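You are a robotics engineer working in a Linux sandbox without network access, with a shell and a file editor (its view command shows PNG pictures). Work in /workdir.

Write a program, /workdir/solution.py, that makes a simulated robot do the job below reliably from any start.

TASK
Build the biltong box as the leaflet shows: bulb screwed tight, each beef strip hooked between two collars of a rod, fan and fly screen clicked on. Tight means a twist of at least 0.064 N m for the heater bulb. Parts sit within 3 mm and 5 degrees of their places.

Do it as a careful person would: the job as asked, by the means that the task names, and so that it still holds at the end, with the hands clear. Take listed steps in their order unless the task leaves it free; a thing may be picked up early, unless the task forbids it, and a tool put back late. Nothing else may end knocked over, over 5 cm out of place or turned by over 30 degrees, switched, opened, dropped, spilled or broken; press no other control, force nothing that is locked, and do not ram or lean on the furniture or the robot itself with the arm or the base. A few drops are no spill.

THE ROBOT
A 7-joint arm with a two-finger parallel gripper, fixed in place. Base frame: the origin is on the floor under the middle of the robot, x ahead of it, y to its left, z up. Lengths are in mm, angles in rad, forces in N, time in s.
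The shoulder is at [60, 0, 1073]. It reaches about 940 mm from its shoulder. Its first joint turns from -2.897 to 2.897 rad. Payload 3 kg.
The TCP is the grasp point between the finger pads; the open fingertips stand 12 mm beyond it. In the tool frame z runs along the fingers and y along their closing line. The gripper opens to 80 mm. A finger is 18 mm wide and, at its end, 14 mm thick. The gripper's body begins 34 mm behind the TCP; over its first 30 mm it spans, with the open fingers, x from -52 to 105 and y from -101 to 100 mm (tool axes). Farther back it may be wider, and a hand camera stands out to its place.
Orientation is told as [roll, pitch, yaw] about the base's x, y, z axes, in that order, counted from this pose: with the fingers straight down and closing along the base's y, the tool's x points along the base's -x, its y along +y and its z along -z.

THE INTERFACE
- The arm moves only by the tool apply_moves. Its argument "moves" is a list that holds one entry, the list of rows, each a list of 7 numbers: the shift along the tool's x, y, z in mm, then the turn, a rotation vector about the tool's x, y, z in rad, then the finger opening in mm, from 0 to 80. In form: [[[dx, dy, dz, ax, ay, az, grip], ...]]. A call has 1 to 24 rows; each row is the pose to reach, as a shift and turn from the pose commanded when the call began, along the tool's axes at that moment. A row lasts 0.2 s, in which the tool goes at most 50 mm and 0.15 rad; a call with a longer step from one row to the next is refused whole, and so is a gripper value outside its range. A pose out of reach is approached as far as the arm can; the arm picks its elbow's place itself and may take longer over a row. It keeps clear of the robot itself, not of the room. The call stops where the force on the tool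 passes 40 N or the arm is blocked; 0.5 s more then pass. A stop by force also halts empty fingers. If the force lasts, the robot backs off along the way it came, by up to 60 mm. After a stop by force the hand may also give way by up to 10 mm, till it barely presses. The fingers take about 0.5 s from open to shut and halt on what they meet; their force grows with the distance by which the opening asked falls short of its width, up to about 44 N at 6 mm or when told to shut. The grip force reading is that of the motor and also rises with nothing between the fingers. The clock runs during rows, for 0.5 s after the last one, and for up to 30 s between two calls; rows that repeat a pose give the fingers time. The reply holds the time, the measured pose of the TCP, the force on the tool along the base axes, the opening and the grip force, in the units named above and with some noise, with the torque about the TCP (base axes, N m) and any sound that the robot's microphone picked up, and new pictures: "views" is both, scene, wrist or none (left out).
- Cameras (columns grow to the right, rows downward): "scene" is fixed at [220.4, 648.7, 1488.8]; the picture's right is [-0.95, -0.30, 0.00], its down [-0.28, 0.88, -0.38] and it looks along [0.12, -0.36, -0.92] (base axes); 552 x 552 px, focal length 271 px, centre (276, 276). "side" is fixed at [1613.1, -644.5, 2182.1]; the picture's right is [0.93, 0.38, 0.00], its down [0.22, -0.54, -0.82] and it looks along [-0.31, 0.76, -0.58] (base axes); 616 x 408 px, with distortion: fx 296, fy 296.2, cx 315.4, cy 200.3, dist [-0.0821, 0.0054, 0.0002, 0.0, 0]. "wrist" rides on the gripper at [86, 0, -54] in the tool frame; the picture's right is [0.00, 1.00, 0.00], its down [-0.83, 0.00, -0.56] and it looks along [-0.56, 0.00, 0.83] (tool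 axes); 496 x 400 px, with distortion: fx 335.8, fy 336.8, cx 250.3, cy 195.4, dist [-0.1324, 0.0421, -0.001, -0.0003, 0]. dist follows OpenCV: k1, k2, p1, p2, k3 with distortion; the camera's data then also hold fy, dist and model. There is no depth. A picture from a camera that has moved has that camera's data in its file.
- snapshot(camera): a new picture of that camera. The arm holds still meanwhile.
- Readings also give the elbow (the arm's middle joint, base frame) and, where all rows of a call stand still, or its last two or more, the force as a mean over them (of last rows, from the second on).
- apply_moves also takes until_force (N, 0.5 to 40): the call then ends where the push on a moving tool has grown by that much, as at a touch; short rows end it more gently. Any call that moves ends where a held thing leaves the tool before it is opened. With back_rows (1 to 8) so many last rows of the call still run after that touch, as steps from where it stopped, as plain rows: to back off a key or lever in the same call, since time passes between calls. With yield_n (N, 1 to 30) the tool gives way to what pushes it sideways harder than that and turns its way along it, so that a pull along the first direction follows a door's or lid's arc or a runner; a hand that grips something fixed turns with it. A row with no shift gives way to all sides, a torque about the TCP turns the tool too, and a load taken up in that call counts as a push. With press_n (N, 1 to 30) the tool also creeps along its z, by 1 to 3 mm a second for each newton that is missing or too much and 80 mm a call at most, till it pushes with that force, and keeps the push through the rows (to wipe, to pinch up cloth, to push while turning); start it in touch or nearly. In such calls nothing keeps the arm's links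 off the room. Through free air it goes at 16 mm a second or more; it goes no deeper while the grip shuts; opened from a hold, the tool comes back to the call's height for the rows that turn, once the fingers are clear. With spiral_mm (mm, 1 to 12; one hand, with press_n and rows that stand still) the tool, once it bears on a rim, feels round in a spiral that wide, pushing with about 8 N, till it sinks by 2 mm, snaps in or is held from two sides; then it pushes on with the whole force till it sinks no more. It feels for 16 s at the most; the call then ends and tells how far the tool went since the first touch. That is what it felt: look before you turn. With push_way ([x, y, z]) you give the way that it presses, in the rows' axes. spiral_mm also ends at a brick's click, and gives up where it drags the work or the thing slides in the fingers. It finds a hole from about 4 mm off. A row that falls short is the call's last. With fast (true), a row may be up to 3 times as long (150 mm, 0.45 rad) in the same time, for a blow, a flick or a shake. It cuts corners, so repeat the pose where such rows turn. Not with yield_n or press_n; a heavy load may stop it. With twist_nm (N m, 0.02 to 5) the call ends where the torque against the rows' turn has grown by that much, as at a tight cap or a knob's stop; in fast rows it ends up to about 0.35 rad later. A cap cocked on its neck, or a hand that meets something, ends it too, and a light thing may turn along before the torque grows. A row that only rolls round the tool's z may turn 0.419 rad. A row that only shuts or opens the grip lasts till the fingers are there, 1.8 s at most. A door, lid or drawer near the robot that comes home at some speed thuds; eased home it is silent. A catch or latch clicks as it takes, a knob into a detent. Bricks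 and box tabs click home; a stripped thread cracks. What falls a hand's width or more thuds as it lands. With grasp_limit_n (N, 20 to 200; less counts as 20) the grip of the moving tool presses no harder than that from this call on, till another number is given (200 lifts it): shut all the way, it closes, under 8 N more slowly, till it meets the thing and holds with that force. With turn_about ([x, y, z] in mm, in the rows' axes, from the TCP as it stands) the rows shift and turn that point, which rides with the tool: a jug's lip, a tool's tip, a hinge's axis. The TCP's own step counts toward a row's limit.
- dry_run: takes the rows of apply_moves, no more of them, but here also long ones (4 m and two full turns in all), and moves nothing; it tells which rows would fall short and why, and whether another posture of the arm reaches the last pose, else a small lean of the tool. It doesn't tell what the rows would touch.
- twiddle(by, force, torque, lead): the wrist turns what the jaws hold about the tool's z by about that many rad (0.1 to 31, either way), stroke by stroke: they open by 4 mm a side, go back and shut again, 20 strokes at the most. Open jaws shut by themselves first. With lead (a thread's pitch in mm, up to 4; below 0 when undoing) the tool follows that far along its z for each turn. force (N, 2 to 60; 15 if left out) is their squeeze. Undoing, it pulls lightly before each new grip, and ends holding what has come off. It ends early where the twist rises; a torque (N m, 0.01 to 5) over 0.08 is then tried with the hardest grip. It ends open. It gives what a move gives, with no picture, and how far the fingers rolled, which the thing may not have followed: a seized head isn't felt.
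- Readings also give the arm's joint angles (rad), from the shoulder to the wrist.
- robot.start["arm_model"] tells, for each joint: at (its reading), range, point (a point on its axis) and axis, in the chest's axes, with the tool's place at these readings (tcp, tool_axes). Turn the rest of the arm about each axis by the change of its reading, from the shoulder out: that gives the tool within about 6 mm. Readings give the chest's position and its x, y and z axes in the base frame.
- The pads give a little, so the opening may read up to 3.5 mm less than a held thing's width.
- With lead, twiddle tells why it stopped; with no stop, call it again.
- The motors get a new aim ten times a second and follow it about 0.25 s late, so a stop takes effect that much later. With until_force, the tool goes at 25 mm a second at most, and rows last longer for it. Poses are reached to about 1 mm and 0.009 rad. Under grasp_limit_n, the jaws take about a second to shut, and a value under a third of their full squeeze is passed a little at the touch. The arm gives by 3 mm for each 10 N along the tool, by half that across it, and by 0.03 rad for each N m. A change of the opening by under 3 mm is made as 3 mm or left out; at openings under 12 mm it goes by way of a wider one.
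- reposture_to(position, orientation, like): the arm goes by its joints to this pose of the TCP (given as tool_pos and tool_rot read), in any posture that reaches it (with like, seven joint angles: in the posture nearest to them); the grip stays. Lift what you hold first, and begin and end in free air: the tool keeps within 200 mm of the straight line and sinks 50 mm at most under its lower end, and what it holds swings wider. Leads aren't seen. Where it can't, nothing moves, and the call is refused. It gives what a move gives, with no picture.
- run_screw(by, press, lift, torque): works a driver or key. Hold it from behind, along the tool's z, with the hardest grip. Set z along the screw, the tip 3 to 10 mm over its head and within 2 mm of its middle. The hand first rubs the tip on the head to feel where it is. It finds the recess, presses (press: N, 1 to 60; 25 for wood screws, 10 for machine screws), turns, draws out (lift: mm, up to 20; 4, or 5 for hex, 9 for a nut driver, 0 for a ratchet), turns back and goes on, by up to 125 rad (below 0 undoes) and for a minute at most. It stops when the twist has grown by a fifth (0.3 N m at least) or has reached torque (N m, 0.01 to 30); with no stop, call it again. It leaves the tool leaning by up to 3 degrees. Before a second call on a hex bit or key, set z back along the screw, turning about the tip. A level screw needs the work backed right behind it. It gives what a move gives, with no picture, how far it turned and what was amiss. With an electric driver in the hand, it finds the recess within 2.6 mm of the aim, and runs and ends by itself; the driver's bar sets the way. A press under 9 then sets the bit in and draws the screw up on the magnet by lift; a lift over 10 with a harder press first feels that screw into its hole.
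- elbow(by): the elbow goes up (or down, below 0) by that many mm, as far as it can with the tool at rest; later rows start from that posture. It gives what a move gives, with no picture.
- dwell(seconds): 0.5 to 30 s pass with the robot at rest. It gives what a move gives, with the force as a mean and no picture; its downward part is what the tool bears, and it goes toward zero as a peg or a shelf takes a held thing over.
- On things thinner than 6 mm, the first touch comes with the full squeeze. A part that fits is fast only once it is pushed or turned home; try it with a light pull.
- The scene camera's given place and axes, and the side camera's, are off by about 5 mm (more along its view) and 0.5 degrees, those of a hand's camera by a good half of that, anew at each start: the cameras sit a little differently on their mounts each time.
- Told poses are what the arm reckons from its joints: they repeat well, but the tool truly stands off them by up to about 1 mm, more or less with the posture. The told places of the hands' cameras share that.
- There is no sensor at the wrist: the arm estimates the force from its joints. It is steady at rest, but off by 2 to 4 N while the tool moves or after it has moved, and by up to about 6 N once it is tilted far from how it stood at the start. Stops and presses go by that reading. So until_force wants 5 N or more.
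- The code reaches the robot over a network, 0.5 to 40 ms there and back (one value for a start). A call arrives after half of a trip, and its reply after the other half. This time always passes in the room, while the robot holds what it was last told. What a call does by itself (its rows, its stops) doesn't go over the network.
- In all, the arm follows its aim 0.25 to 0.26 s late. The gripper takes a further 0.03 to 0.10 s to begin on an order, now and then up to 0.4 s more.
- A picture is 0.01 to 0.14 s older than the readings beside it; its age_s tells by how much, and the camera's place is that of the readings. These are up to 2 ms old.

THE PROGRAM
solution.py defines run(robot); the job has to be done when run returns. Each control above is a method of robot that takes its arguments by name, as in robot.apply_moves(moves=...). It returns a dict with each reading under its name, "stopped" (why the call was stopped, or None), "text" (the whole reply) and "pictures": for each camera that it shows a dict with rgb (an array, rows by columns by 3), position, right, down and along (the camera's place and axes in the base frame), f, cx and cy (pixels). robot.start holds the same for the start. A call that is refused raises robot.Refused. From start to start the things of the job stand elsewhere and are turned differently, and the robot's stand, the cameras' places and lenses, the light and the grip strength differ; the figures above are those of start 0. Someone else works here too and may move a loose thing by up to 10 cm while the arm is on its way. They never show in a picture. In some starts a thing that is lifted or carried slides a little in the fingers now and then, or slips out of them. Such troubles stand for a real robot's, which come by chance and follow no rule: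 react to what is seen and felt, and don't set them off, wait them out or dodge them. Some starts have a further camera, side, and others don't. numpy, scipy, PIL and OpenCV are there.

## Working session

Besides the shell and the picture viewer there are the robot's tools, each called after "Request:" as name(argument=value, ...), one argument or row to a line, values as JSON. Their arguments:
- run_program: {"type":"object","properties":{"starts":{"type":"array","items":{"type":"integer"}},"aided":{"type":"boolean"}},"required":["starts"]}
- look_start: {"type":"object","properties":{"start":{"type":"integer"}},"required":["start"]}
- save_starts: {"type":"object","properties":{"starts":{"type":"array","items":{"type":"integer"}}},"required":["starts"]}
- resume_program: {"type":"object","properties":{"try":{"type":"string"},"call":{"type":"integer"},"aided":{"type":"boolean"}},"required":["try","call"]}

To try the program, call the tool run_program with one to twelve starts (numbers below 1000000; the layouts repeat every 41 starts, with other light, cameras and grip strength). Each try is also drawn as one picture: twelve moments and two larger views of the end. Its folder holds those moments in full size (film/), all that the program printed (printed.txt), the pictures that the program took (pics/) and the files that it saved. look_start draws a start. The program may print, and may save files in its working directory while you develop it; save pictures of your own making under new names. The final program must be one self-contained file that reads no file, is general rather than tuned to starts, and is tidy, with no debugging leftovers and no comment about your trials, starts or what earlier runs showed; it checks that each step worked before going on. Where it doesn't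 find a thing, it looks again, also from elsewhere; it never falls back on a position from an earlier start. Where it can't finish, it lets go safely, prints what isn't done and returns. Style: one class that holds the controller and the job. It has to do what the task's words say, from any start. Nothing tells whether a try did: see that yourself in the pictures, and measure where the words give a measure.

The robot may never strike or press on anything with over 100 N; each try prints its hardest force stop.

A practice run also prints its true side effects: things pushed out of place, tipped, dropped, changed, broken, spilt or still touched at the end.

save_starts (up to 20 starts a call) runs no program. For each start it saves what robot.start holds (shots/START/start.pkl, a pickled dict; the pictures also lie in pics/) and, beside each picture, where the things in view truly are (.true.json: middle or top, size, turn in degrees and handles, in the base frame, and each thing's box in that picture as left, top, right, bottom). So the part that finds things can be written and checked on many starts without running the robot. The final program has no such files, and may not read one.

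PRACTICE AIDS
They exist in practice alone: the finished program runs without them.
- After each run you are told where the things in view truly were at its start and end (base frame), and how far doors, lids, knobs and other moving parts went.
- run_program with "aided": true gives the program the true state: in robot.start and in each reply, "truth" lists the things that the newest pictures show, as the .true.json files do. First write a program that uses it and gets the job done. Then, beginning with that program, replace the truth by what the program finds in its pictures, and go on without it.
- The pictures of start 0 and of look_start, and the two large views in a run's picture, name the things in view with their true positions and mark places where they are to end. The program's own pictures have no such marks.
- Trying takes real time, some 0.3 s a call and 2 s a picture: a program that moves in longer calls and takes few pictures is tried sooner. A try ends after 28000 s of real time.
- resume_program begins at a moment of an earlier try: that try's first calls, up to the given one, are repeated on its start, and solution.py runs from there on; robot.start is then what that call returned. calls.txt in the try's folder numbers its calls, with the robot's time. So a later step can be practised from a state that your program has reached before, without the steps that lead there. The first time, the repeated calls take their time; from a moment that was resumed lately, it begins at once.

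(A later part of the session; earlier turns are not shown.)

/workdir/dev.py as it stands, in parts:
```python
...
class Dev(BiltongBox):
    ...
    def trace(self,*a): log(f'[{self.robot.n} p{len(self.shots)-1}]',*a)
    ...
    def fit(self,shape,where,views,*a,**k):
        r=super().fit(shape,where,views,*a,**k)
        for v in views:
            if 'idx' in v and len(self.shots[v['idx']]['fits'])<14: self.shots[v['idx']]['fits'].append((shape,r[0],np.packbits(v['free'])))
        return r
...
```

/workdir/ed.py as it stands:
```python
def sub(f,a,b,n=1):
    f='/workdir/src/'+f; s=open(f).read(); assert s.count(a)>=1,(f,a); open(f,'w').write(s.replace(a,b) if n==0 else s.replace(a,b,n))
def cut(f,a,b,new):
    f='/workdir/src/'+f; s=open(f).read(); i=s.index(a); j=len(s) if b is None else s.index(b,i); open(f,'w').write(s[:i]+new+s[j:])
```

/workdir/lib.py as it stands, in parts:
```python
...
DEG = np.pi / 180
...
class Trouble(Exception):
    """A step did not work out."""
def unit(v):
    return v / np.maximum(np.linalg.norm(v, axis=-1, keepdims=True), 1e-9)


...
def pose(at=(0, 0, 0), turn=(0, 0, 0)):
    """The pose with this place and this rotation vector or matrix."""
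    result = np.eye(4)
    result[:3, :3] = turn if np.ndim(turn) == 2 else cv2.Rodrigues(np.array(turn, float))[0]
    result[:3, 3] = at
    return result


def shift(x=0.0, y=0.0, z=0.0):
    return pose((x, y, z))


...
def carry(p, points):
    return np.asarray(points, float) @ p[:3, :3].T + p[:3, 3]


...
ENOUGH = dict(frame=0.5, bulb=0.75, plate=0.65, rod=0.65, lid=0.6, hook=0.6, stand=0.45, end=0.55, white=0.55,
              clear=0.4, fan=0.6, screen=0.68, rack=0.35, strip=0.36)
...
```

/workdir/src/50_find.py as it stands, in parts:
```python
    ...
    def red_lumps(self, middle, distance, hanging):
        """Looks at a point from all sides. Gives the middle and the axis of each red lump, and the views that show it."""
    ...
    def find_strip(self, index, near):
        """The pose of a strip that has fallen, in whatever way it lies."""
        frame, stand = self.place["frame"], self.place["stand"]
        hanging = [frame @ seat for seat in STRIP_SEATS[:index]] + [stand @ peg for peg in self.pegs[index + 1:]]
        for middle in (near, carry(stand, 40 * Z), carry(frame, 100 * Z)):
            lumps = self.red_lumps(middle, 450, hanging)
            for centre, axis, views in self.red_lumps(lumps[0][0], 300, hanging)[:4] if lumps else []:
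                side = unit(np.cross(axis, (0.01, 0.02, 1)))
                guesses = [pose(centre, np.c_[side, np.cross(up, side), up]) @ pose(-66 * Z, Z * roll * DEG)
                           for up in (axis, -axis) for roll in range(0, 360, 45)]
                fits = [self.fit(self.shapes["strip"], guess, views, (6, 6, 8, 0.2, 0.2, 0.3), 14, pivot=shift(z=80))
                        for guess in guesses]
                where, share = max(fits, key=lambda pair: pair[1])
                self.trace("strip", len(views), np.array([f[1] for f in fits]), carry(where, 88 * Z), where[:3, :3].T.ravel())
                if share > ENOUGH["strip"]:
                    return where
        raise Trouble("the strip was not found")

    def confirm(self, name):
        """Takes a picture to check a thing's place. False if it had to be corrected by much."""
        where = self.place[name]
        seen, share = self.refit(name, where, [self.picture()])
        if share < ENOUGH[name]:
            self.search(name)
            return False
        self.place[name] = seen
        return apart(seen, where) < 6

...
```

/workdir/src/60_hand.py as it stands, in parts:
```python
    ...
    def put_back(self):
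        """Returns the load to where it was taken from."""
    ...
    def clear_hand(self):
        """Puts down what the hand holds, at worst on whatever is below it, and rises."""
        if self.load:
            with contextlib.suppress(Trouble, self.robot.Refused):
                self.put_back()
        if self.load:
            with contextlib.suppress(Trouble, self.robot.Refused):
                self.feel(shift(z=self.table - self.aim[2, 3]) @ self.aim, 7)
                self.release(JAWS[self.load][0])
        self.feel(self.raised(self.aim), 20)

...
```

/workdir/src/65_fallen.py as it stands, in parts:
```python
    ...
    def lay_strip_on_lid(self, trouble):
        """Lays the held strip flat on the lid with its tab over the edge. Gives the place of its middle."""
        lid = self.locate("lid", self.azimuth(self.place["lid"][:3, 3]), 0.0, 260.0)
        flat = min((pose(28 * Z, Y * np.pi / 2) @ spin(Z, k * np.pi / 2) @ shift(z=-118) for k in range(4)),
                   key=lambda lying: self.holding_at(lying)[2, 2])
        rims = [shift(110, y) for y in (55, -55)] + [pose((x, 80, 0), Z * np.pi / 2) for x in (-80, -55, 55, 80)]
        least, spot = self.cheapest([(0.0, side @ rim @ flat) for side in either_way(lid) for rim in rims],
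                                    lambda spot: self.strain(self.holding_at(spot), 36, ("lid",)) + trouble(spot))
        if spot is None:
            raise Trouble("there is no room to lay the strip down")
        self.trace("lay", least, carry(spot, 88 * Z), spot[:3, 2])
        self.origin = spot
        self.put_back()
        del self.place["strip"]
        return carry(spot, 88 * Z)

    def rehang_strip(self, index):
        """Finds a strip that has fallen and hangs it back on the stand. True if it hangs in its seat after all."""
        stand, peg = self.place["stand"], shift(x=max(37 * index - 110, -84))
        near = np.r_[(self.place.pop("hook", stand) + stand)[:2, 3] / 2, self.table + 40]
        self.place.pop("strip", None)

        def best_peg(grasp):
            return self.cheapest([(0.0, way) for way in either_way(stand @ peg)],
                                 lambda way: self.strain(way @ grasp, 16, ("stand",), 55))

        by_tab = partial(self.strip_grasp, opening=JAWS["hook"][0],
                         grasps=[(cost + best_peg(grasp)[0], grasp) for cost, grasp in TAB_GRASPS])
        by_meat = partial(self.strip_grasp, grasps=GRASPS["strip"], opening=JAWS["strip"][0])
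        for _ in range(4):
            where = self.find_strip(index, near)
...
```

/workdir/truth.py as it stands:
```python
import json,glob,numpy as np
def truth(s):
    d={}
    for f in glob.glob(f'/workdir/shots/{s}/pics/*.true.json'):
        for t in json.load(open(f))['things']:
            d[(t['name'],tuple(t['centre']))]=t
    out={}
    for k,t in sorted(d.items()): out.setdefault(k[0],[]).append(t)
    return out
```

```bash
cd /workdir && cat src/70_job.py src/90_tmp.py; python3 mont.py 049 all 0.6 4; cut -c1-220 runs/049_start43/log.txt | grep -i -E "dropped|NOTE"
```

```text
    # ------------------------------------------------------------------ the steps of the leaflet

    def set_bulb(self):
        self.take("bulb", GRASPS["bulb"])
        self.lift()
        seat = self.bring(BULB_SEATS, 36)
        self.come_over(seat @ shift(z=135))
        self.feel(self.holding_at(seat @ shift(z=25)), 15)
        self.picture()
        self.lower_into(seat, 8, 200)
        self.release(36)
        return self.sits("bulb")

    def tighten_bulb(self):
        """Screws the bulb down in strokes short enough for the hand to stay clear of the posts."""
        grasp = hand(47.5 * Z)
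        seat = min(BULB_SEATS, key=lambda s: abs(self.twist(self.place["frame"] @ s @ grasp)[0]))
        home = self.locate("frame", self.heading(self.place["frame"] @ seat @ grasp)) @ seat @ grasp
        self.grip = 36.0
        self.travel(self.hover(home, 135))
        if not self.feel(home, 15):
            raise Trouble("the hand met something on its way to the bulb")
        stops = 0
        for _ in range(60):
            self.go(home @ spin(Z, -0.3))
            self.reply = self.robot.twiddle(by=0.58, force=15, torque=0.078, lead=2.5)
            self.resync()
            self.st("tw")
            self.grip = max(34.0, self.reply["opening"])
            stops = stops + 1 if "twist" in (self.reply["stopped"] or "") else 0
            if stops == 3 or self.reply["stopped"] and not stops:
                break
        self.go(home)
        self.jaws(44)
        self.feel(self.hover(home, 45), 15)
        self.goal = self.place["bulb"] = home @ inverse(grasp) @ shift(z=-6.5)
        return self.sits("bulb") and stops == 3

    def right_plate(self):
        """Rests the plate on the lid's ring to take it anew with the hand upright."""
        upright = hand(17.5 * Z, yaw_of(inverse(self.held) @ pose(turn=FINGERS_DOWN)))
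        lid = self.locate("lid", self.azimuth(self.place["lid"][:3, 3]), 0.0, 260.0)
        rest = min((lid @ pose(28 * Z, Z * k * np.pi / 6) for k in range(12)),
                   key=lambda where: self.strain(where @ upright, 22) + self.strain(self.holding_at(where), 22))
        self.come_over(rest @ shift(z=35))
        self.lower_into(rest, 6, 83)
        self.origin = rest
        self.unload()
        self.jaws(22)
        self.go(shift(z=4) @ self.aim, rest @ shift(z=4) @ upright)
        if not self.grasp("plate", rest, upright):
            raise Trouble("the plate could not be taken anew")
        self.lift()

    def slide_frame(self, trouble, **options):
        """Slides the frame to where it gives less trouble, if that is worth it. False if it is left where it is."""
        self.grip = 80.0
        frame = self.locate("frame", self.azimuth(self.place["frame"][:3, 3]))
        goal = self.plan_shove("frame", trouble, **options)[1]
        if goal is not None:
            handles = [(part, frame @ seat) for part, seat in self.handles]
            usable = [h for h in handles if self.best_grasp(*h, GRASPS[h[0]], JAWS[h[0]][0], ("frame",))[0] < 40]
            self.shove("frame", goal, *(usable + handles[-1:])[0])
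        return goal is not None

    def clear_plate(self):
        """Slides the frame aside if its posts leave no room to take the plate."""
        self.slide_frame(lambda frame: self.best_grasp("plate", self.place["plate"], GRASPS["plate"], 22)[0]
                         + self.best_seat("plate", either_way(PLATE_SEAT), hand(17.5 * Z, np.pi / 2), 22)[0])

    def frame_trouble(self, frame):
        """How hard it is to get at the seats of panels and strips, and at the rods, with the frame at this pose."""
        if any(self.stretch(frame @ seat @ hand((147 + ENTRIES["hook"]) * Z)) > STRETCH for seat in STRIP_SEATS):
            return np.inf
        total = 2 * max(0.0, 430 - self.span("frame", frame)[0])
        for kind, _, side in PANELS:
            if total < np.inf:
                total += self.cheapest(GRASPS[kind], lambda g: self.best_seat(kind, either_way(side), g, 16)[0])[0]
        return total

    def set_frame_right(self):
        """Slides the frame to where its seats are within reach, if it has to."""
        for _ in range(3):
            if not self.slide_frame(self.frame_trouble):
                break
        return self.frame_trouble(self.place["frame"]) < np.inf

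    def lay_plate(self):
        seats = either_way(PLATE_SEAT)
        self.clear_plate()
        self.take("plate", GRASPS["plate"])
        self.lift()
        if self.best_seat("plate", seats, inverse(self.held), 22)[0] > REGRASP:
            self.right_plate()
        seat = self.bring(seats, 22, back=20.0, height=420.0)
        self.come_over(seat @ shift(z=160))
        self.feel(self.holding_at(seat @ shift(z=14)), 15)
        self.lower_into(seat, 4.5, 83)
        self.release(22)
        self.handles = [("plate", PLATE_SEAT), self.handles[-1]]
        return self.sits("plate")

    def locate_panel(self, name, slot):
        """The pose of a panel in the rack."""
        self.grip = 80.0
        for _ in range(3):
            rack = self.place["rack"]
            top = carry(rack, (0, slot, 170))
            views = self.look(top, 300, yaw_of(rack) + 90 * DEG, 55 * DEG)
            views += self.look(top, 230, self.azimuth(top) + wrap(yaw_of(rack) - self.azimuth(top), np.pi), 65 * DEG)
            seen, share = self.refit("rack", rack, views)
            if share < ENOUGH["rack"]:
                self.search("rack")
                continue
            self.place["rack"] = seen
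            for along in (0, 7, -7):
                guesses = (seen @ shift(along, slot) @ spin(X, lean, 12 * Z) for lean in (0, -0.03, 0.03))
                where, share = max((self.refit(name, guess, views, (10, 2, 0, 0.03, 0, 0.02)) for guess in guesses),
                                   key=lambda pair: pair[1])
                if share >= ENOUGH[name]:
                    return where
        raise Trouble(f"the {name} panel was not found")

    def panel_ways(self, kind, where, grasps):
        """The costs of taking a panel straight to its seat, and by way of the rack's nearest slot."""
        where = self.on_table(where) @ SAG
        straight = self.best_grasp(kind, where, grasps, 18)[0]
        if straight < REGRASP:
            return straight, np.inf
        nearest = self.best_grasp(kind, self.place["rack"] @ shift(y=NEAR_SLOT) @ SAG, grasps, 18)[0]
        return straight, REGRASP + nearest + self.best_grasp(kind, where, GRASPS[kind], 18)[0]

    def rack_trouble(self, panels, grasps, rack):
        """How hard it is to get at these panels with the rack at this pose."""
        total = 0.0
        for (kind, slot, _), options in sorted(zip(panels, grasps), key=lambda pair: -pair[0][1]):
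            if total < np.inf:
                total += min(self.panel_ways(kind, rack @ shift(y=slot), options))
        return total

    def clear_way_for_rack(self, trouble):
        """Slides the lid aside if it stands where the rack is badly needed. Gives the pose for the rack, or None."""
        least, goal = self.plan_shove("rack", trouble)
        ideal, wanted = self.plan_shove("rack", trouble, ("lid",)) if least > 70 else (least, goal)
        if ideal < least - 25 and wanted is not None:
            swept = self.footprint("rack", wanted, between(self.place["rack"], wanted, 0.5))
            lid = self.locate("lid", self.azimuth(self.place["lid"][:3, 3]), 0.0, 260.0)
            aside = self.plan_shove("lid", lambda _: 10 * max(0.0, 8 - self.gap(swept, self.place.keys() - {"lid"})))[1]
            if aside is not None:
                self.shove("lid", aside, "lid", lid)
                goal = self.plan_shove("rack", trouble)[1]
        return goal

    def ease_out(self, slot):
        """Starts the held panel out of its slot, leaning toward the rack's middle so that it cannot jam there."""
        start, bearing = self.aim, self.force[2]
        self.origin = self.on_table(self.origin) @ spin(X, 0.015 * np.sign(slot), 12 * Z)
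        self.go(*(self.holding_at(self.origin @ shift(z=rise)) for rise in (2, 4, 22)), step=6)
        self.trace("weight", self.force[2] - bearing)
        if self.force[2] < bearing - 5:
            views = [self.picture()]
            stayed, lifted = (self.fit(self.shapes["rack"], shift(z=rise) @ self.place["rack"], views,
                                       (5, 5, 2, 0.03, 0, 0.03), 8)[1] for rise in (0, 22))
            self.trace("eased", stayed, lifted)
            if lifted > stayed:
                self.feel(start, 12, 3)
                self.release(18)
                raise Trouble("the rack came up with the panel")

    def take_panel(self, index):
        """Draws a panel out of the rack, which is first slid within reach. False if it must be taken anew."""
        (name, slot, _), *rest = panels = self.panels[index:]
        self.place.pop(name, None)
        self.stock_rack(panels)
        grasps = [self.seated(kind, either_way(side), 16) for kind, _, side in panels]
        for chances in (2, 1, 0):
            where = self.locate_panel(name, slot)
            goal = self.clear_way_for_rack(partial(self.rack_trouble, panels, grasps)) if chances else None
            if goal is None:
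                break
            self.shove("rack", goal, name, where)
        straight, detour = self.panel_ways(name, where, grasps[0])
        grasp = self.choose(name, self.on_table(where) @ SAG, grasps[0] if straight <= detour else GRASPS[name], 18)
        self.travel(shift(z=33) @ where @ grasp)
        if not self.grasp(name, where, grasp):
            raise Trouble(f"the {name} panel could not be picked up")
        self.stock_rack(rest)
        self.ease_out(slot)
        way, self.origin = self.way_out_of_rack(), self.place["rack"] @ shift(y=slot)
        self.go(*way)
        return straight <= detour

    def slide_in_panel(self, index):
        name, _, side = self.panels[index]
        if not self.take_panel(index):
            self.origin, self.panels[index] = self.place["rack"] @ shift(y=NEAR_SLOT), (name, NEAR_SLOT, side)
            self.put_back()
            self.take_panel(index)
        seat = self.bring(either_way(side), 14, back=70.0)
        self.travel(self.hover(self.holding_at(seat), 228))
        self.slide_down(seat, 200)
        self.release(16)
        if name == "white":
            self.handles = [(name, side)]
        return self.sits(name)

    def stock_rack(self, panels):
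        """Notes which panels stand in the rack."""
        self.shapes["rack"] = rack_model(panels)
        self.bulk["rack"] = rack_bulk(panels)

    def lay_rod(self, seat):
        seats = either_way(seat)
        if "rod" not in self.place and self.spare_rods:
            self.place["rod"] = self.place["cradle"] @ self.spare_rods.pop(0)
        self.take("rod", GRASPS["rod"])
        handle = inverse(self.place["cradle"]) @ self.aim
        goal = self.plan_shove("cradle", lambda cradle: self.strain(cradle @ handle, 12, ("cradle",)) + sum(
            self.best_grasp("rod", cradle @ rod, GRASPS["rod"], 20)[0] for rod in self.spare_rods))[1]
        if goal is not None:
            self.drag("cradle", goal)
            self.origin = self.aim @ self.held
        self.lift()
        rolled = [self.held @ spin(X, roll * DEG, ROD_HEIGHT * Z) for roll in range(-36, 37, 3)]
        held = self.cheapest([(abs(held[1, 2]) / DEG * 0.5, held) for held in rolled],
                             lambda held: self.best_seat("rod", seats, inverse(held), 16)[0])[1]
        if held is None:
            notch = max((self.place["cradle"] @ shift(y=y) for y in (36, -36)), key=partial(apart, self.place["frame"]))
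            self.origin = pose(notch[:3, 3], self.origin[:3, :3])
            raise Trouble("the rod has to be taken anew where there is more room")
        self.origin, self.held = self.holding_at(self.origin) @ held, held
        seat = self.bring(seats, 16)
        self.come_over(seat @ shift(z=42))
        self.stir(seat @ shift(z=37.5), 99, 1.7, 1.0, 6.0)
        self.lower_into(seat, 7, 99)
        self.release(16)
        return self.sits("rod")

    def hang_strip(self, index):
        seats, free = [STRIP_SEATS[index]], (6, 3, 0.5, 0.05, 0.02, 0.05)
        self.bulk["stand"] = BULK["stand"][:-1] + [carry(peg, box) for peg in self.pegs[index + 1:] for box in BULK["hook"]]
        self.grip = 80.0
        for again in (False, True):
            if again:
                self.search("stand")
            where = self.place["stand"] @ self.pegs[index]
            views = self.look(carry(where, 130 * Z), 200, yaw_of(where) - 60 * DEG, 50 * DEG)
            where, share = max((self.refit("hook", way, views, free) for way in either_way(where)), key=lambda pair: pair[1])
            if share >= ENOUGH["hook"]:
                break
        else:
            return self.rehang_strip(index)
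        self.place.pop("hook", None)
        grasps = self.seated("hook", seats, 20)
        grasp = self.choose("hook", where, grasps, 24)
        self.travel(self.within_reach(where @ grasp @ shift(z=-60)))
        where = self.refit("hook", where, views + [self.picture()], free)[0]
        self.go(self.within_reach(where @ grasp @ shift(z=-60)))
        if not self.grasp("hook", where, grasp):
            raise Trouble("the strip could not be picked up")
        self.unhook(self.origin)
        seat = self.bring(seats, 20)
        self.come_over(seat @ shift(y=15, z=ENTRIES["hook"]))
        self.hook_on(seat)
        self.release(20)
        return self.sits("hook")

    def put_on_lid(self):
        self.grip = 80.0
        self.locate("frame", self.azimuth(self.place["frame"][:3, 3]))
        seats = either_way(shift(z=216))
        self.take("lid", self.seated("lid", seats, 66))
        self.lift()
        seat = self.goal = self.place["frame"] @ self.best_seat("lid", seats, inverse(self.held), 66)[1]
        self.come_over(seat @ shift(z=14))
        self.lower_into(seat, 3.5, 100)
        self.release(72)
        if not self.sits("lid"):
            return False
        self.place["lid"], self.ceiling = seat, 300.0
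        return True

    def over_vent(self, height):
        """Looks at the lid and gives the pose at this height over its middle."""
        heading = self.azimuth(self.place["lid"][:3, 3])
        return pose(carry(self.locate("lid", heading, 25.0, 150.0), height * Z), Z * heading)

    def set_on_vent(self, name):
        self.take(name, GRASPS[name])
        self.lift()
        self.snaps = 0
        seat = self.goal = self.over_vent(VENT_HEIGHTS[name])
        self.come_over(seat @ shift(z=16))
        self.stir(seat @ shift(z=9), 200, 1.7, 1.0, 2.5)
        self.lower_into(seat, 5, 200)
        self.release(72)
        return self.sits(name)

    def click_home(self, name):
        """Presses on the rim of the fan or the screen with both fingertips till it snaps in."""
        self.grip = 80.0
        top = self.over_vent(VENT_HEIGHTS[name] + self.bulk[name][0][1][2])
        self.grip = JAWS[name][1] - 16
        self.travel(top @ hand(24 * Z))
        self.feel(top @ hand(6 * Z), 6, 2)
        self.st("touch", (inverse(top) @ self.tool)[2, 3] - 12)
        while not self.snaps and self.force[2] < 36 and self.aim[2, 3] > top[2, 3] - 6:
            if not self.move(*[shift(z=-1.0) @ self.aim] * 3):
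                break
        self.st("pushed", (inverse(top) @ self.tool)[2, 3] - 12)
        self.go(top @ hand(40 * Z), step=10)
        return self.snaps > 0

    # ------------------------------------------------------------------ the job

    def steps(self):
        """Each step's name, its work, the thing that it moves and the room that it fills in the frame."""
        def panel(index, label):
            kind, _, side = PANELS[index]
            return label, partial(self.slide_in_panel, index), kind, ("frame", *np.sort(carry(side, BULK[kind][0]), axis=0))

        return [("finding the parts", self.survey, None, None),
                ("the bulb", self.set_bulb, "bulb", None), ("tightening the bulb", self.tighten_bulb, None, None),
                ("the drip plate", self.lay_plate, "plate", ("frame", (-83, -53, 24), (83, 53, 77))),
                ("bringing the frame within reach", self.set_frame_right, None, None),
                panel(0, "end panel 1"), panel(1, "end panel 2"), panel(2, "the back panel"),
                *((f"rod {k + 1}", partial(self.lay_rod, seat), "rod", None) for k, seat in enumerate(ROD_SEATS)),
                *((f"strip {k + 1}", partial(self.hang_strip, k), "hook", None) for k in range(len(STRIP_SEATS))),
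                panel(3, "the front panel"), ("the lid", self.put_on_lid, "lid", None),
                ("the fan", partial(self.set_on_vent, "fan"), "fan", ("lid", (-21, -21, 28), (21, 21, 50))),
                ("clicking the fan home", partial(self.click_home, "fan"), None, None),
                ("the fly screen", partial(self.set_on_vent, "screen"), "screen", None),
                ("clicking the fly screen home", partial(self.click_home, "screen"), None, None)]

    def persist(self, label, work, name, room):
        """Tries a step till its check shows that it worked. False if it never does."""
        for _ in range(5):
            self.goal = None
            try:
                if self.disturbed("frame"):
                    self.set_frame_right()
                done = work() is not False
            except (Trouble, self.robot.Refused) as trouble:
                print(f"{label}: {trouble}")
                self.trace("TROUBLE", label, trouble)
                self.clear_hand()
                done = name is not None and self.sits(name)
            if done:
                if room is not None:
                    self.built_in(*room)
                return True
        return False

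    def build(self):
        """Does the steps in their order and says which are left if one of them cannot be done."""
        steps = self.steps()
        while steps and self.persist(*steps[0]):
            steps.pop(0)
        self.clear_hand()
        print("Not done: " + ", ".join(step[0] for step in steps) if steps else "The biltong box is built.")

    def note_reply(self): pass
    def trace(self,*a): pass
    def st(self,*a): pass
[84 p4] NOTE None heard: thud
[84 p4] dropped screen z 214.1 F [-0.9 -0.8  0.6] T [ 0.08 -0.1   0.03] op 80.0 0.1 q3 -0.14  heard: thud
[100 p7] NOTE None heard: thud
[100 p7] dropped fan z 145.1 F [-0.5 -0.5  0.8] T [ 0.12 -0.03  0.08] op 80.0 0.0 q3 0.17  heard: thud
[117 p10] dropped bulb z 166.4 F [ 0.3 -0.5 -1. ] T [0.15 0.09 0.06] op 80.0 0.0 q3 0.03  
[136 p13] NOTE None heard: thud
[136 p13] dropped plate z 218.6 F [-0.9  1.7  0.3] T [ 0.04 -0.12  0.04] op 79.7 0.0 q3 0.2  heard: thud
[152 p16] NOTE None heard: thud
[152 p16] dropped lid z 231.5 F [-0.9  0.  -0.1] T [ 0.1  -0.02  0.  ] op 80.0 0.0 q3 0.76  heard: thud
[169 p19] dropped rod z 222.7 F [-0.9 -0.2  0.6] T [-0.03 -0.06  0.13] op 79.7 0.0 q3 0.0  
```

View /workdir/v/m.png

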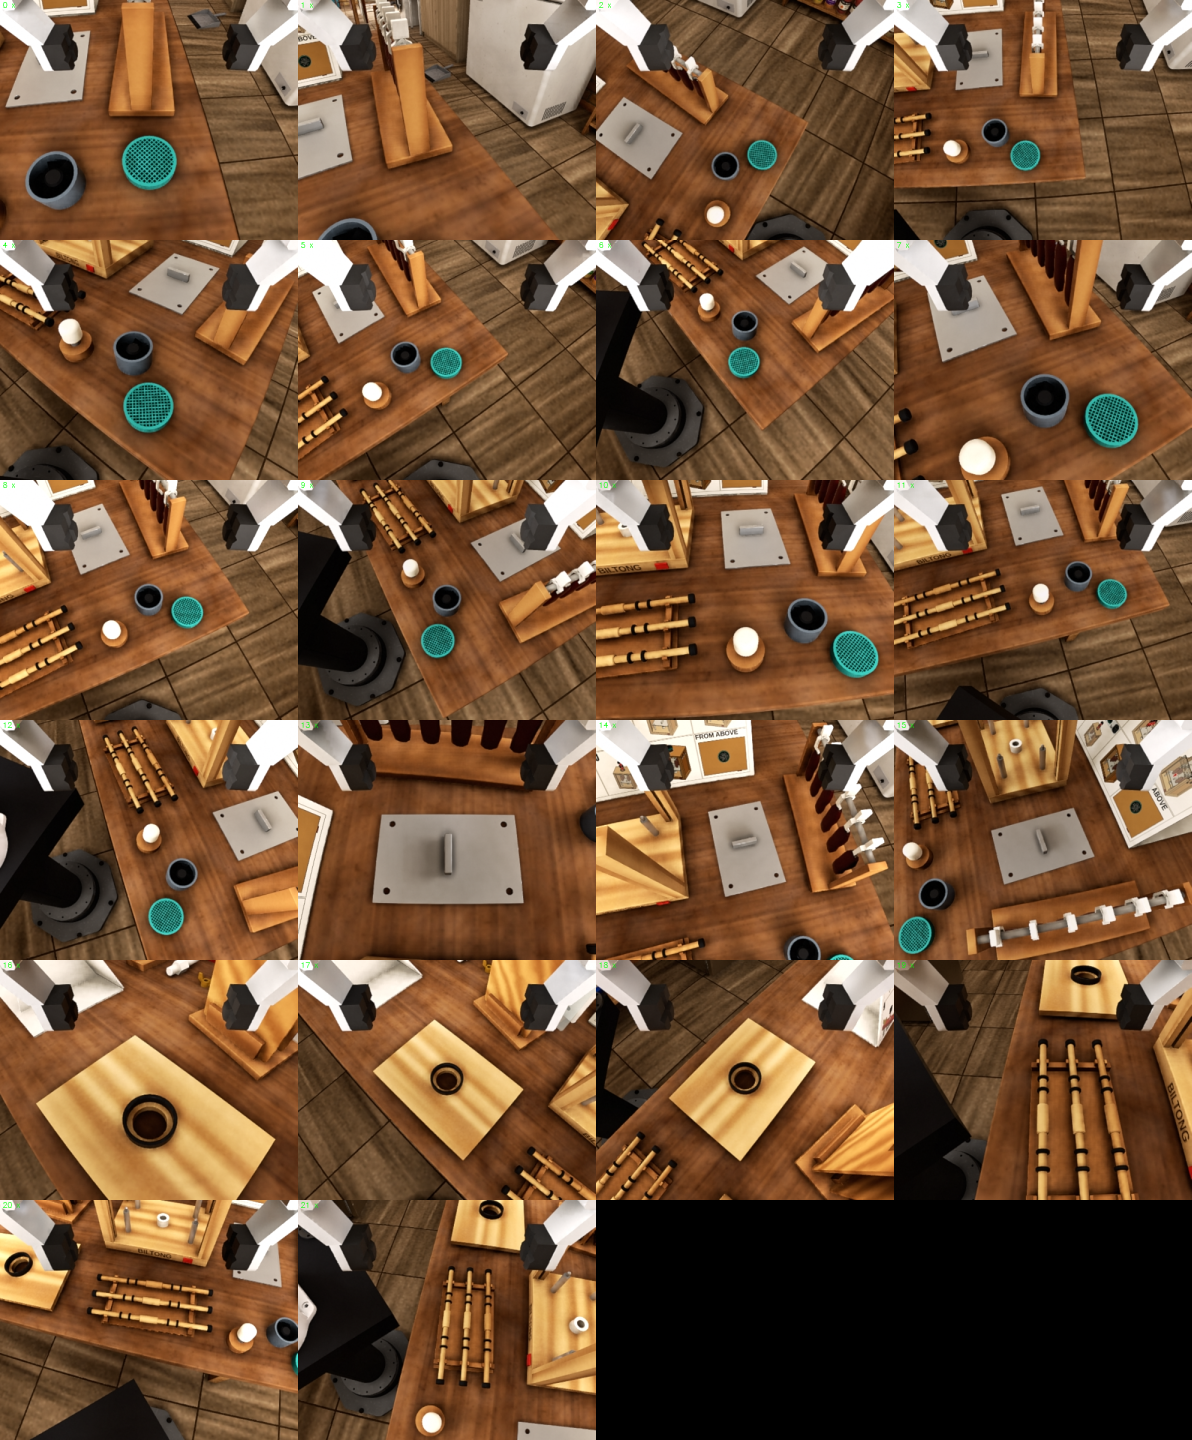

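```bash
cd /workdir && cat S && awk 'f||/DUMP strip|DUMP rod2/{f=1;print}' runs/048_start15/log.txt | cut -c1-260 | head -70
```

```text
#!/usr/bin/env python3
# S run [start,..] : one line per step
import sys,glob,re
for d in sorted(glob.glob(f'/workdir/runs/{sys.argv[1]}*'),key=lambda d:int(d.split('start')[-1])):
    if len(sys.argv)>2 and d.split('start')[-1] not in sys.argv[2].split(','): continue
    print('==',d.split('/')[-1]); out=[]
    for l in open(d+'/log.txt'):
        m=re.match(r'\[(\d+) p(-?\d+)\] (.*)',l)
        if not m: continue
        t=m[3]; w=t.split()
        v=re.search(r'\[([^\]]*)\]',t); v=[float(x) for x in v[1].split()] if v and re.fullmatch(r'[-\d. e+]*',v[1]) else None
        if w[0]=='DUMP': print(' ',w[1]+'@'+m[1],' '.join(out)); out=[]
        elif w[0]=='chose': out.append(f'c{float(w[2]):.0f}')
        elif w[0]=='took': out.append('g'+re.search(r'op \S+ (\d+)',t)[1])
        elif w[0]=='sits': out.append(f'sits{w[2]}({",".join(f"{x:.0f}" for x in v)})p{m[2]}')
        elif w[0] in('seat','mouth'): out.append(f'{w[0]}{float(w[2]):.1f}')
        elif w[0] in('bottom','down','hung','touch'): out.append(f'{w[0]}{float(w[1]):.1f}')
        elif w[0]=='pushed': out.append(f'pushed{float(w[1]):.1f}/{v[2]:.0f}N')
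        elif w[0]=='held':
            if abs(float(w[4]))>1.6 or abs(float(w[5]))>2.3 or float(w[3])<0.4: out.append(f'HELD({w[2]},{w[3]},{w[4]},{w[5]})p{m[2]}')
        elif w[0]=='shove':
            if v and any(v) or 'yaw' not in t or abs(float(re.search(r'yaw (\S+)',t)[1]))>1: out.append('SHOVE '+w[1]+' '+w[2]+str(v)+(re.search(r'yaw (\S+)',t) or [0,''])[1])
        elif w[0]=='tw':
            if 'stopped' in t: out.append('tw'+re.search(r'rolled: (\S+)',t)[1])
        elif w[0] in('missed','TROUBLE','GAVE','NOTE','unhook','hook') and not (w[0]=='hook' and w[1]!='on'): out.append(f'<{m[1]} p{m[2]} '+t.replace('stopped in ','').replace('; the commanded pose is now the measured one','')[:85].strip()+'>')
        elif w[0]=='strip': out.append(f'FOUND{w[1]}v{max(v):.2f}'+re.findall(r'\[[^\]]*\]',t)[1].replace(' ',',').replace(',,',',')+'up'+t.split()[-1].strip(']')+f'p{m[2]}')
        elif w[0] in('draw','lay','by'): out.append(w[0].upper()+(w[2] if w[0]=='by' else w[1] if w[0]=='lay' else ''))
        elif w[0]=='eased': out.append(f'eased{w[1]}/{w[2]}')
        elif w[0]=='ELBOW': out.append(f'E{float(w[1]):.0f}' if w[1][0]!='[' else 'E')
        elif w[0]=='weight': out.append(f'w{float(w[1]):.0f}')
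        elif w[0]=='calibrated': out.append('cal'+w[1])
        elif w[0]=='red': out.append('red'+str(v))
    if out: print('  ...',' '.join(out))
[388 p58] DUMP rod2
[391 p59] hook 0.87 [644.77 136.1  740.02] yaw 41.59 z [0.0068, -0.0083, 0.9999]
[391 p59] hook 0.66 [646.09 135.03 739.98] yaw -136.99 z [-0.0007, -0.0028, 1.0]
[391 p59] chose hook 21.92 [  0.   0. 147.] yaw 180.00 z [0.0, 0.0, -1.0]
[395 p60] hook 0.76 [644.69 136.27 739.97] yaw 41.66 z [0.0072, -0.0096, 0.9999]
[399 p60] took hook z 146.8 F [-0.7 -1.5 -0.8] T [ 0.4  -0.35  0.02] op 12.7 22.0 q3 0.15  
[403 p60] NOTE stopped in row 14: the held thing left the tool; the commanded pose is now the measured one heard: thud, thud
[403 p60] TROUBLE strip 1 the hook slipped out of the fingers
[407 p61] hook 0.07 [648.2  136.59 740.  ] yaw 41.64 z [-0.0002, 0.0048, 1.0]
[407 p61] hook 0.11 [646.72 135.18 740.  ] yaw -138.14 z [-0.002, 0.0032, 1.0]
[413 p63] stand 0.77 [714.81 196.82 740.  ] yaw 41.93 z [0.0, 0.0, 1.0]
[413 p63] stand 0.39 [671.53 157.87 740.  ] yaw 41.94 z [0.0, 0.0, 1.0]
[413 p63] stand 0.39 [699.12 182.66 740.  ] yaw 41.91 z [0.0, 0.0, 1.0]
[413 p63] stand 0.41 [641.42 130.88 740.  ] yaw 41.96 z [0.0, 0.0, 1.0]
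[413 p63] stand 0.44 [612.36 105.08 740.  ] yaw 41.71 z [0.0, 0.0, 1.0]
[416 p64] hook 0.06 [648.   136.88 740.01] yaw 41.89 z [0.002, 0.0039, 1.0]
[416 p64] hook 0.11 [646.29 135.32 740.  ] yaw -138.16 z [-0.0004, 0.0025, 1.0]
[429 p68] ELBOW 37.66
[435 p69] ELBOW 34.13
[449 p73] ELBOW 46.49
[453 p74] strip 5 [0.63 0.64 0.49 0.84 0.84 0.83 0.21 0.63 0.35 0.31 0.25 0.31 0.34 0.3  0.23 0.3 ] [625.61 296.86 748.47] [ 0.13  0.99 -0.01 -0.07  0.02  1.    0.99 -0.13  0.07]
[453 p74] draw [624.62 296.99 767.32] yaw 140.00 z [-0.3116, 0.2614, -0.9135] [674.12 346.49 767.32] yaw 140.00 z [-0.3116, 0.2614, -0.9135]
[455 p74] ELBOW 45.58
[459 p74] drawn z 26.7 F [-3.4 -2.5  6.6] T [-0.01 -0.11  0.16] op 0.0 25.8 q3 0.07  
[488 p83] ELBOW 34.21
[492 p84] strip 5 [0.25 0.21 0.15 0.22 0.23 0.22 0.14 0.22 0.81 0.81 0.22 0.61 0.61 0.57 0.29 0.81] [674.39 345.33 748.72] [ 0.13  0.99 -0.01 -0.07  0.02  1.    0.99 -0.13  0.07]
[498 p84] took strip z 16.6 F [-1.2  0.6 -0.1] T [-0.03 -0.34  0.08] op 21.1 18.1 q3 -0.3  
[502 p85] TRUE strip [0.95 0.05 1.85]
[502 p85] lid 0.83 [192.04 590.33 740.  ] yaw 107.85 z [0.0, 0.0, 1.0]
[502 p85] lay 24.19 [115.17 649.62 768.  ] [-0.31  0.95  0.  ]
[505 p85] HIT [113.7 655.8 841.9] yaw -72.23 z [0.1538, -0.4569, -0.8761] [1.527, 0.935, 0.019, 1.187, -0.183, 1.499, -0.283] [71.2, 303.0, 1193.9] [-1.  -1.9 -0.7]
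[505 p85] TROUBLE strip 1 the arm was held up: it fell short
[506 p85] HIT [115.1 654.3 996.3] yaw -72.00 z [0.1571, -0.4769, -0.8648] [1.524, 0.796, 0.038, 1.033, -0.197, 1.812, -0.326] [70.1, 283.0, 1234.9] [-1.9 -1.1 -2.8]
[508 p85] NOTE stopped in row 4: the arm was blocked; the commanded pose is now the measured one the forearm leant on something, up to 118 N | hardest press of base, trunk or arm so far: 46 N | stops so far: 1
[508 p85] HIT [113.9 651.6 841.8] yaw -72.11 z [0.1551, -0.4739, -0.8668] [1.529, 0.932, 0.017, 1.192, -0.183, 1.515, -0.283] [71.0, 303.1, 1195.1] [-0.2 -0.5 -0.3]
[509 p85] NOTE stopped in row 3: the arm was blocked (forearm on something outside); the commanded pose is now the measured one the forearm leant on something, up to 68 N | hardest press of base, trunk or arm so far: 66 N | stops so far: 2
[509 p85] HIT [111.9 658.1 840.2] yaw -72.28 z [0.1484, -0.4513, -0.88] [1.525, 0.941, 0.024, 1.182, -0.18, 1.494, -0.279] [72.2, 303.9, 1193.1] [-0.8 -1.3 -0.6]
[510 p85] HIT [112.4 658.  840.1] yaw -72.28 z [0.1473, -0.4544, -0.8785] [1.524, 0.939, 0.024, 1.182, -0.18, 1.496, -0.279] [72.2, 303.9, 1193.1] [-1.6 -1.3 -0.7]
[511 p85] HIT [105.4 678.1 878.9] yaw -72.23 z [0.1472, -0.4526, -0.8795] [1.536, 0.984, 0.031, 1.0, -0.178, 1.632, -0.291] [68.0, 309.0, 1179.1] [-2.3 -2.2 -1.7]
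[516 p86] hook 0.05 [647.58 136.51 740.  ] yaw 41.91 z [0.0011, 0.0036, 1.0]
[516 p86] hook 0.08 [645.63 134.76 740.  ] yaw -138.15 z [-0.002, 0.0015, 1.0]
[517 p86] ELBOW 30.92
[524 p88] stand 0.78 [714.81 196.62 740.  ] yaw 41.91 z [0.0, 0.0, 1.0]
[524 p88] stand 0.32 [670.49 156.78 740.  ] yaw 42.00 z [0.0, 0.0, 1.0]
[524 p88] stand 0.38 [698.27 181.8  740.  ] yaw 41.93 z [0.0, 0.0, 1.0]
[524 p88] stand 0.43 [641.38 130.65 740.  ] yaw 41.94 z [0.0, 0.0, 1.0]
[527 p89] hook 0.08 [646.23 135.12 740.  ] yaw 41.93 z [-0.0011, 0.0021, 1.0]
[527 p89] hook 0.12 [645.71 134.63 740.  ] yaw -138.10 z [-0.0019, 0.002, 1.0]
[558 p99] strip 1 [0.37 0.36 0.27 0.31 0.33 0.44 0.42 0.39 0.31 0.22 0.34 0.24 0.19 0.31 0.27 0.18] [513.84 333.33 954.44] [ 0.18 -0.96  0.23  0.96  0.22  0.17 -0.21  0.19  0.96]
[558 p99] by tab 3.52 [  0.   4. 145.] yaw -90.00 z [0.0, 0.0, -1.0]
[563 p99] missed hook 0.3
[564 p99] TROUBLE strip 1 the fallen strip could not be picked up
[568 p100] hook 0.07 [647.51 136.27 740.  ] yaw 41.87 z [0.0009, 0.0038, 1.0]
[568 p100] hook 0.13 [645.02 134.08 740.  ] yaw -138.10 z [-0.0022, 0.0007, 1.0]
[574 p102] stand 0.79 [714.99 196.71 740.  ] yaw 41.92 z [0.0, 0.0, 1.0]
[574 p102] stand 0.31 [670.47 156.69 740.  ] yaw 41.97 z [0.0, 0.0, 1.0]
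[574 p102] stand 0.36 [698.05 181.51 740.  ] yaw 41.93 z [0.0, 0.0, 1.0]
[574 p102] stand 0.43 [643.18 132.21 740.  ] yaw 41.94 z [0.0, 0.0, 1.0]
[577 p103] hook 0.07 [648.33 136.98 740.  ] yaw 41.96 z [-0.0006, 0.0052, 1.0]
[577 p103] hook 0.07 [646.38 135.23 740.  ] yaw -138.15 z [-0.0021, 0.0036, 1.0]
[608 p113] strip 2 [0.32 0.27 0.17 0.18 0.11 0.32 0.3  0.26 0.19 0.16 0.23 0.19 0.26 0.17 0.21 0.22] [515.84 333.53 809.18] [ 0.47  0.88 -0.06  0.88 -0.46  0.13  0.08 -0.12 -0.99]
[608 p113] strip 2 [0.11 0.18 0.17 0.15 0.17 0.17 0.21 0.16 0.12 0.16 0.28 0.18 0.18 0.11 0.13 0.12] [519.01 322.97 876.93] [ 0.58 -0.7   0.4  -0.75 -0.66 -0.06  0.31 -0.27 -0.91]
[640 p123] strip 1 [0.31 0.38 0.22 0.21 0.22 0.49 0.49 0.28 0.26 0.44 0.36 0.47 0.32 0.54 0.48 0.46] [644.78 185.76 756.89] [-0.52  0.62 -0.59  0.39 -0.44 -0.81 -0.76 -0.65 -0.01]
[640 p123] draw [645.54 186.4  775.82] yaw 140.00 z [0.3116, -0.2614, -0.9135] [645.54 226.4  775.82] yaw 140.00 z [0.3116, -0.2614, -0.9135]
[642 p123] ELBOW 34.91
[646 p123] drawn z 21.9 F [-2.3 -1.2  0.3] T [ 0.16 -0.36  0.12] op 0.0 13.5 q3 -0.19  hardest press of base, trunk or arm so far: 66 N | stops so far: 2
[693 p138] strip 2 [0.23 0.29 0.32 0.23 0.22 0.4  0.34 0.26 0.26 0.19 0.11 0.19 0.29 0.15 0.19 0.27] [527.06 321.21 806.08] [-0.97 -0.21  0.08 -0.2   0.97  0.13 -0.11  0.11 -0.99]
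[693 p138] TROUBLE strip 1 the fallen strip is out of reach
[698 p139] hook 0.03 [645.16 133.72 740.  ] yaw 41.96 z [0.0034, -0.007, 1.0]
[698 p139] hook 0.07 [646.16 135.3  740.  ] yaw -138.14 z [-0.0058, 0.0076, 1.0]
```

```bash
cd /workdir && cat off.py mont.py ed.py; awk 'f||/DUMP lid/{f=1;print}' runs/048_start42/log.txt | cut -c1-200 | head -20
```

```text
from lib import *
import pickle,glob
from mont import mont
from truth import truth
from scipy.optimize import minimize
np.set_printoptions(precision=2,suppress=True,linewidth=170)
def fmt(p): return f"{p[:3,3].round(2)} yaw {np.degrees(yaw_of(p)):.2f} z {p[:3,2].round(4).tolist()}"
class R: pass
def ctl(start):
    r=R(); r.start=pickle.load(open(f'/workdir/shots/{start%41 if start%41<20 else 0}/start.pkl','rb')); return BiltongBox(r)
def openrun(pat):
    d=sorted(glob.glob(f'/workdir/runs/{pat}*'))[0]; st=int(d.split('start')[-1]); b=ctl(st)
    S=pickle.load(open(d+'/shots.pkl','rb')); V=[b.view_of(s['pic'],s.get('opening',80)) for s in S]
    for v,s in zip(V,S): v['tag']=s['tag']; v['shot']=s
    if 'fix' in S[-1]: b.camera_fix=S[-1]['fix']
    return b,V,st
def tp(t): return pose([*t['centre'][:2],740],Z*t['yaw']*DEG)
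def draw(b,v,items,scale=2,crop=False):
    im=cv2.resize(v['rgb'].astype(np.uint8),None,fx=scale,fy=scale,interpolation=cv2.INTER_CUBIC); al=[]
    for shape,where in items:
        pts=b.visible_edges(shape,where,v)[0]
        if not len(pts): continue
        m=b.match_edges(shape,where,v,1.5); px=b.project(v,carry(where,pts)); ok=(m['weight']>0)&(np.abs(np.sum(px*m['normal'],1)-m['goal'])<0.9); al.append(px)
        for p,o in zip(px,ok): cv2.circle(im,tuple(np.round(((p+.5)*scale-.5)*16).astype(int)),14,(0,255,0) if o else (255,0,255),-1,cv2.LINE_AA,4)
    if crop and al:
        c=(np.vstack(al).max(0)+np.vstack(al).min(0))/2*scale; x=int(np.clip(c[0]-crop/2,0,im.shape[1]-crop)); y=int(np.clip(c[1]-crop/2,0,im.shape[0]-crop)); im=im[y:y+crop,x:x+crop]
    return im[::-1,::-1].copy()
def dims(b,build,x0,where,views,free=(30,30,0,0,0,.5),span=3.0,rounds=3):
    x=np.array(x0,float)
    def score(x,w,sig):
        sh=build(*x); t=n=0
        for v in views:
            m=b.match_edges(sh,w,v,2.5)
            if m:
                r=np.sum(b.project(v,carry(w,m['points']))*m['normal'],1)-m['goal']; t+=np.sum(m['weight']*np.exp(-.5*(r/sig)**2)); n+=len(r)
        return t/max(n,1)
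    for k in range(rounds):
        where,q=b.fit(build(*x),where,views,free,4)
        for i in range(len(x)):
            g=np.linspace(-1,1,13)*span/2.5**k; sc=[score(x+d*np.eye(len(x))[i],where,1.0) for d in g]; x[i]+=g[np.argmax(sc)]
    where,q=b.fit(build(*x),where,views,free,3)
    return x,where,q
def state(pat):
    p=sorted(glob.glob('/workdir/runs/'+pat))[-1]; st=int(p.split('start')[-1].split('/')[0]); b=ctl(st); b.__dict__.update(pickle.load(open(p,'rb'))); return b
import sys,pickle,numpy as np,cv2
# mont.py run idx,idx scale cols
def mont(ims,cols,out,scale=1.0):
    ims=[cv2.resize(i,None,fx=scale,fy=scale,interpolation=cv2.INTER_CUBIC if scale>1 else cv2.INTER_AREA) if scale!=1 else i for i in ims]
    h=max(i.shape[0] for i in ims); w=max(i.shape[1] for i in ims)
    rows=(len(ims)+cols-1)//cols
    W=np.zeros((h*rows,w*cols,3),np.uint8)
    for k,i in enumerate(ims): W[h*(k//cols):h*(k//cols)+i.shape[0],w*(k%cols):w*(k%cols)+i.shape[1]]=i
    cv2.imwrite(out,W[...,::-1])
if __name__=='__main__':
    import glob
    run=glob.glob(f'/workdir/runs/{sys.argv[1]}*')[0]
    S=pickle.load(open(run+'/shots.pkl','rb'))
    idx=[int(i) for i in sys.argv[2].split(',')] if sys.argv[2]!='all' else range(len(S))
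    ims=[]
    for i in idx:
        im=S[i]['pic']['rgb'][::-1,::-1].copy(); cv2.putText(im,f"{i} {S[i]['tag']}",(4,12),0,0.4,(0,255,0),1); ims.append(im)
    mont(ims,int(sys.argv[4]),'/workdir/v/m.png',float(sys.argv[3]))
def sub(f,a,b,n=1):
    f='/workdir/src/'+f; s=open(f).read(); assert s.count(a)>=1,(f,a); open(f,'w').write(s.replace(a,b) if n==0 else s.replace(a,b,n))
def cut(f,a,b,new):
    f='/workdir/src/'+f; s=open(f).read(); i=s.index(a); j=len(s) if b is None else s.index(b,i); open(f,'w').write(s[:i]+new+s[j:])
[771 p117] DUMP lid
[771 p117] chose fan 0.03 [ 0.  0. 25.] yaw -160.00 z [0.0, 0.0, -1.0]
[775 p118] fan 0.88 [514.97 154.38 740.  ] yaw 0.00 z [0.0, 0.0, 1.0]
[778 p118] took fan z 25.6 F [ 0.6 -1.3 -0.1] T [0.12 0.03 0.26] op 46.5 35.7 q3 -0.11  
[780 p118] NOTE stopped in row 4: the held thing left the tool; the commanded pose is now the measured one heard: thud
[780 p118] TROUBLE the fan the fan slipped out of the fingers
[781 p118] chose fan 0.03 [ 0.  0. 25.] yaw 180.00 z [0.0, 0.0, -1.0]
[785 p119] fan 0.0 [514.86 154.5  739.72] yaw 20.00 z [0.0, 0.0, 1.0]
[791 p121] fan 0.43 [589.54  95.73 740.  ] yaw 0.00 z [0.0, 0.0, 1.0]
[791 p121] fan 0.47 [594.65  94.96 736.18] yaw -1.49 z [-0.1036, 0.0518, 0.9933]
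[791 p121] fan 0.16 [642.55 159.67 752.32] yaw 0.10 z [-0.1134, 0.0811, 0.9902]
[791 p121] fan 0.15 [350.59  33.45 737.76] yaw 6.57 z [-0.0862, 0.0723, 0.9937]
[791 p121] fan 0.09 [400.55  43.3  737.9 ] yaw -2.17 z [-0.1009, 0.0014, 0.9949]
[791 p121] fan 0.13 [512.57  66.05 735.88] yaw 8.92 z [0.05, -0.0439, 0.9978]
[791 p121] fan 0.16 [683.63 112.31 733.9 ] yaw -3.76 z [0.0186, 0.0028, 0.9998]
[791 p121] fan 0.12 [666.56  37.97 739.14] yaw 1.23 z [-0.0069, 0.0725, 0.9973]
[791 p121] fan 0.09 [649.31  50.61 740.76] yaw -0.71 z [0.049, 0.0434, 0.9979]
[791 p121] fan 0.41 [578.14 100.6  759.61] yaw -1.02 z [-0.06, 0.0633, 0.9962]
[791 p121] fan 0.14 [501.96   5.54 754.87] yaw -3.91 z [0.0242, -0.0165, 0.9996]
[791 p121] fan 0.47 [575.71  89.55 771.95] yaw -2.13 z [-0.013, -0.0028, 0.9999]
```

```bash
cd /workdir && cp -r src src_v7 && python3 - <<'E'
from ed import *
cut('50_find.py','''        for middle in (near, carry(stand, 40 * Z), carry(frame, 100 * Z)):''','''    def confirm(''','''        best, found = ENOUGH["strip"], None
        for middle in (near, carry(stand, 40 * Z), carry(frame, 100 * Z), carry(self.place["lid"], 40 * Z)):
            lumps = self.red_lumps(middle, 450, hanging)
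            for centre, axis, views in self.red_lumps(lumps[0][0], 300, hanging)[:4] if lumps else []:
                side = unit(np.cross(axis, (0.01, 0.02, 1)))
                guesses = [pose(centre, np.c_[side, np.cross(up, side), up]) @ pose(-66 * Z, Z * roll * DEG)
                           for up in (axis, -axis) for roll in range(0, 360, 45)]
                fits = [self.fit(self.shapes["strip"], guess, views, (6, 6, 8, 0.2, 0.2, 0.3), 14, pivot=shift(z=80))
                        for guess in guesses]
                where, share = max(fits, key=lambda pair: pair[1])
                self.trace("strip", len(views), np.array([f[1] for f in fits]), carry(where, 88 * Z), where[:3, :3].T.ravel())
                if len(views) > 1 and share > best:
                    best, found = share, where
                if len(views) > 2 and best > 0.55:
                    return found
        if found is None:
            raise Trouble("the strip was not found")
        return found

''')
sub('65_fallen.py','''        near = np.r_[(self.place.pop("hook", stand) + stand)[:2, 3] / 2, self.table + 40]
        self.place.pop("strip", None)
''','''        near = np.r_[(self.place.pop("hook", stand) + stand)[:2, 3] / 2, self.table + 40]
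        if "strip" in self.place:
            near = carry(self.place.pop("strip"), 40 * Z)
''')
sub('65_fallen.py','''        del self.place["strip"]
        return carry(spot, 88 * Z)''','''        del self.place["strip"]
        return carry(spot, 88 * Z)''')
sub('60_hand.py','''        if self.load:
            with contextlib.suppress(Trouble, self.robot.Refused):
                self.put_back()
''','''        if self.load and self.origin is not self.barred:
            self.barred = self.origin
            with contextlib.suppress(Trouble, self.robot.Refused):
                self.put_back()
''') if False else None
E
grep -n "def unload" -A 12 src/60_hand.py | head -5
```

```text
149:    def unload(self):
150-        """Notes that the load has left the fingers, and where it is likely to lie. Gives its name."""
151-        name, last, self.load = self.load, self.tool @ self.held, None
152-        middle = np.mean(self.bulk[name][0], axis=0)
153-        if self.goal is not None and apart(self.goal, last) < 30:
```

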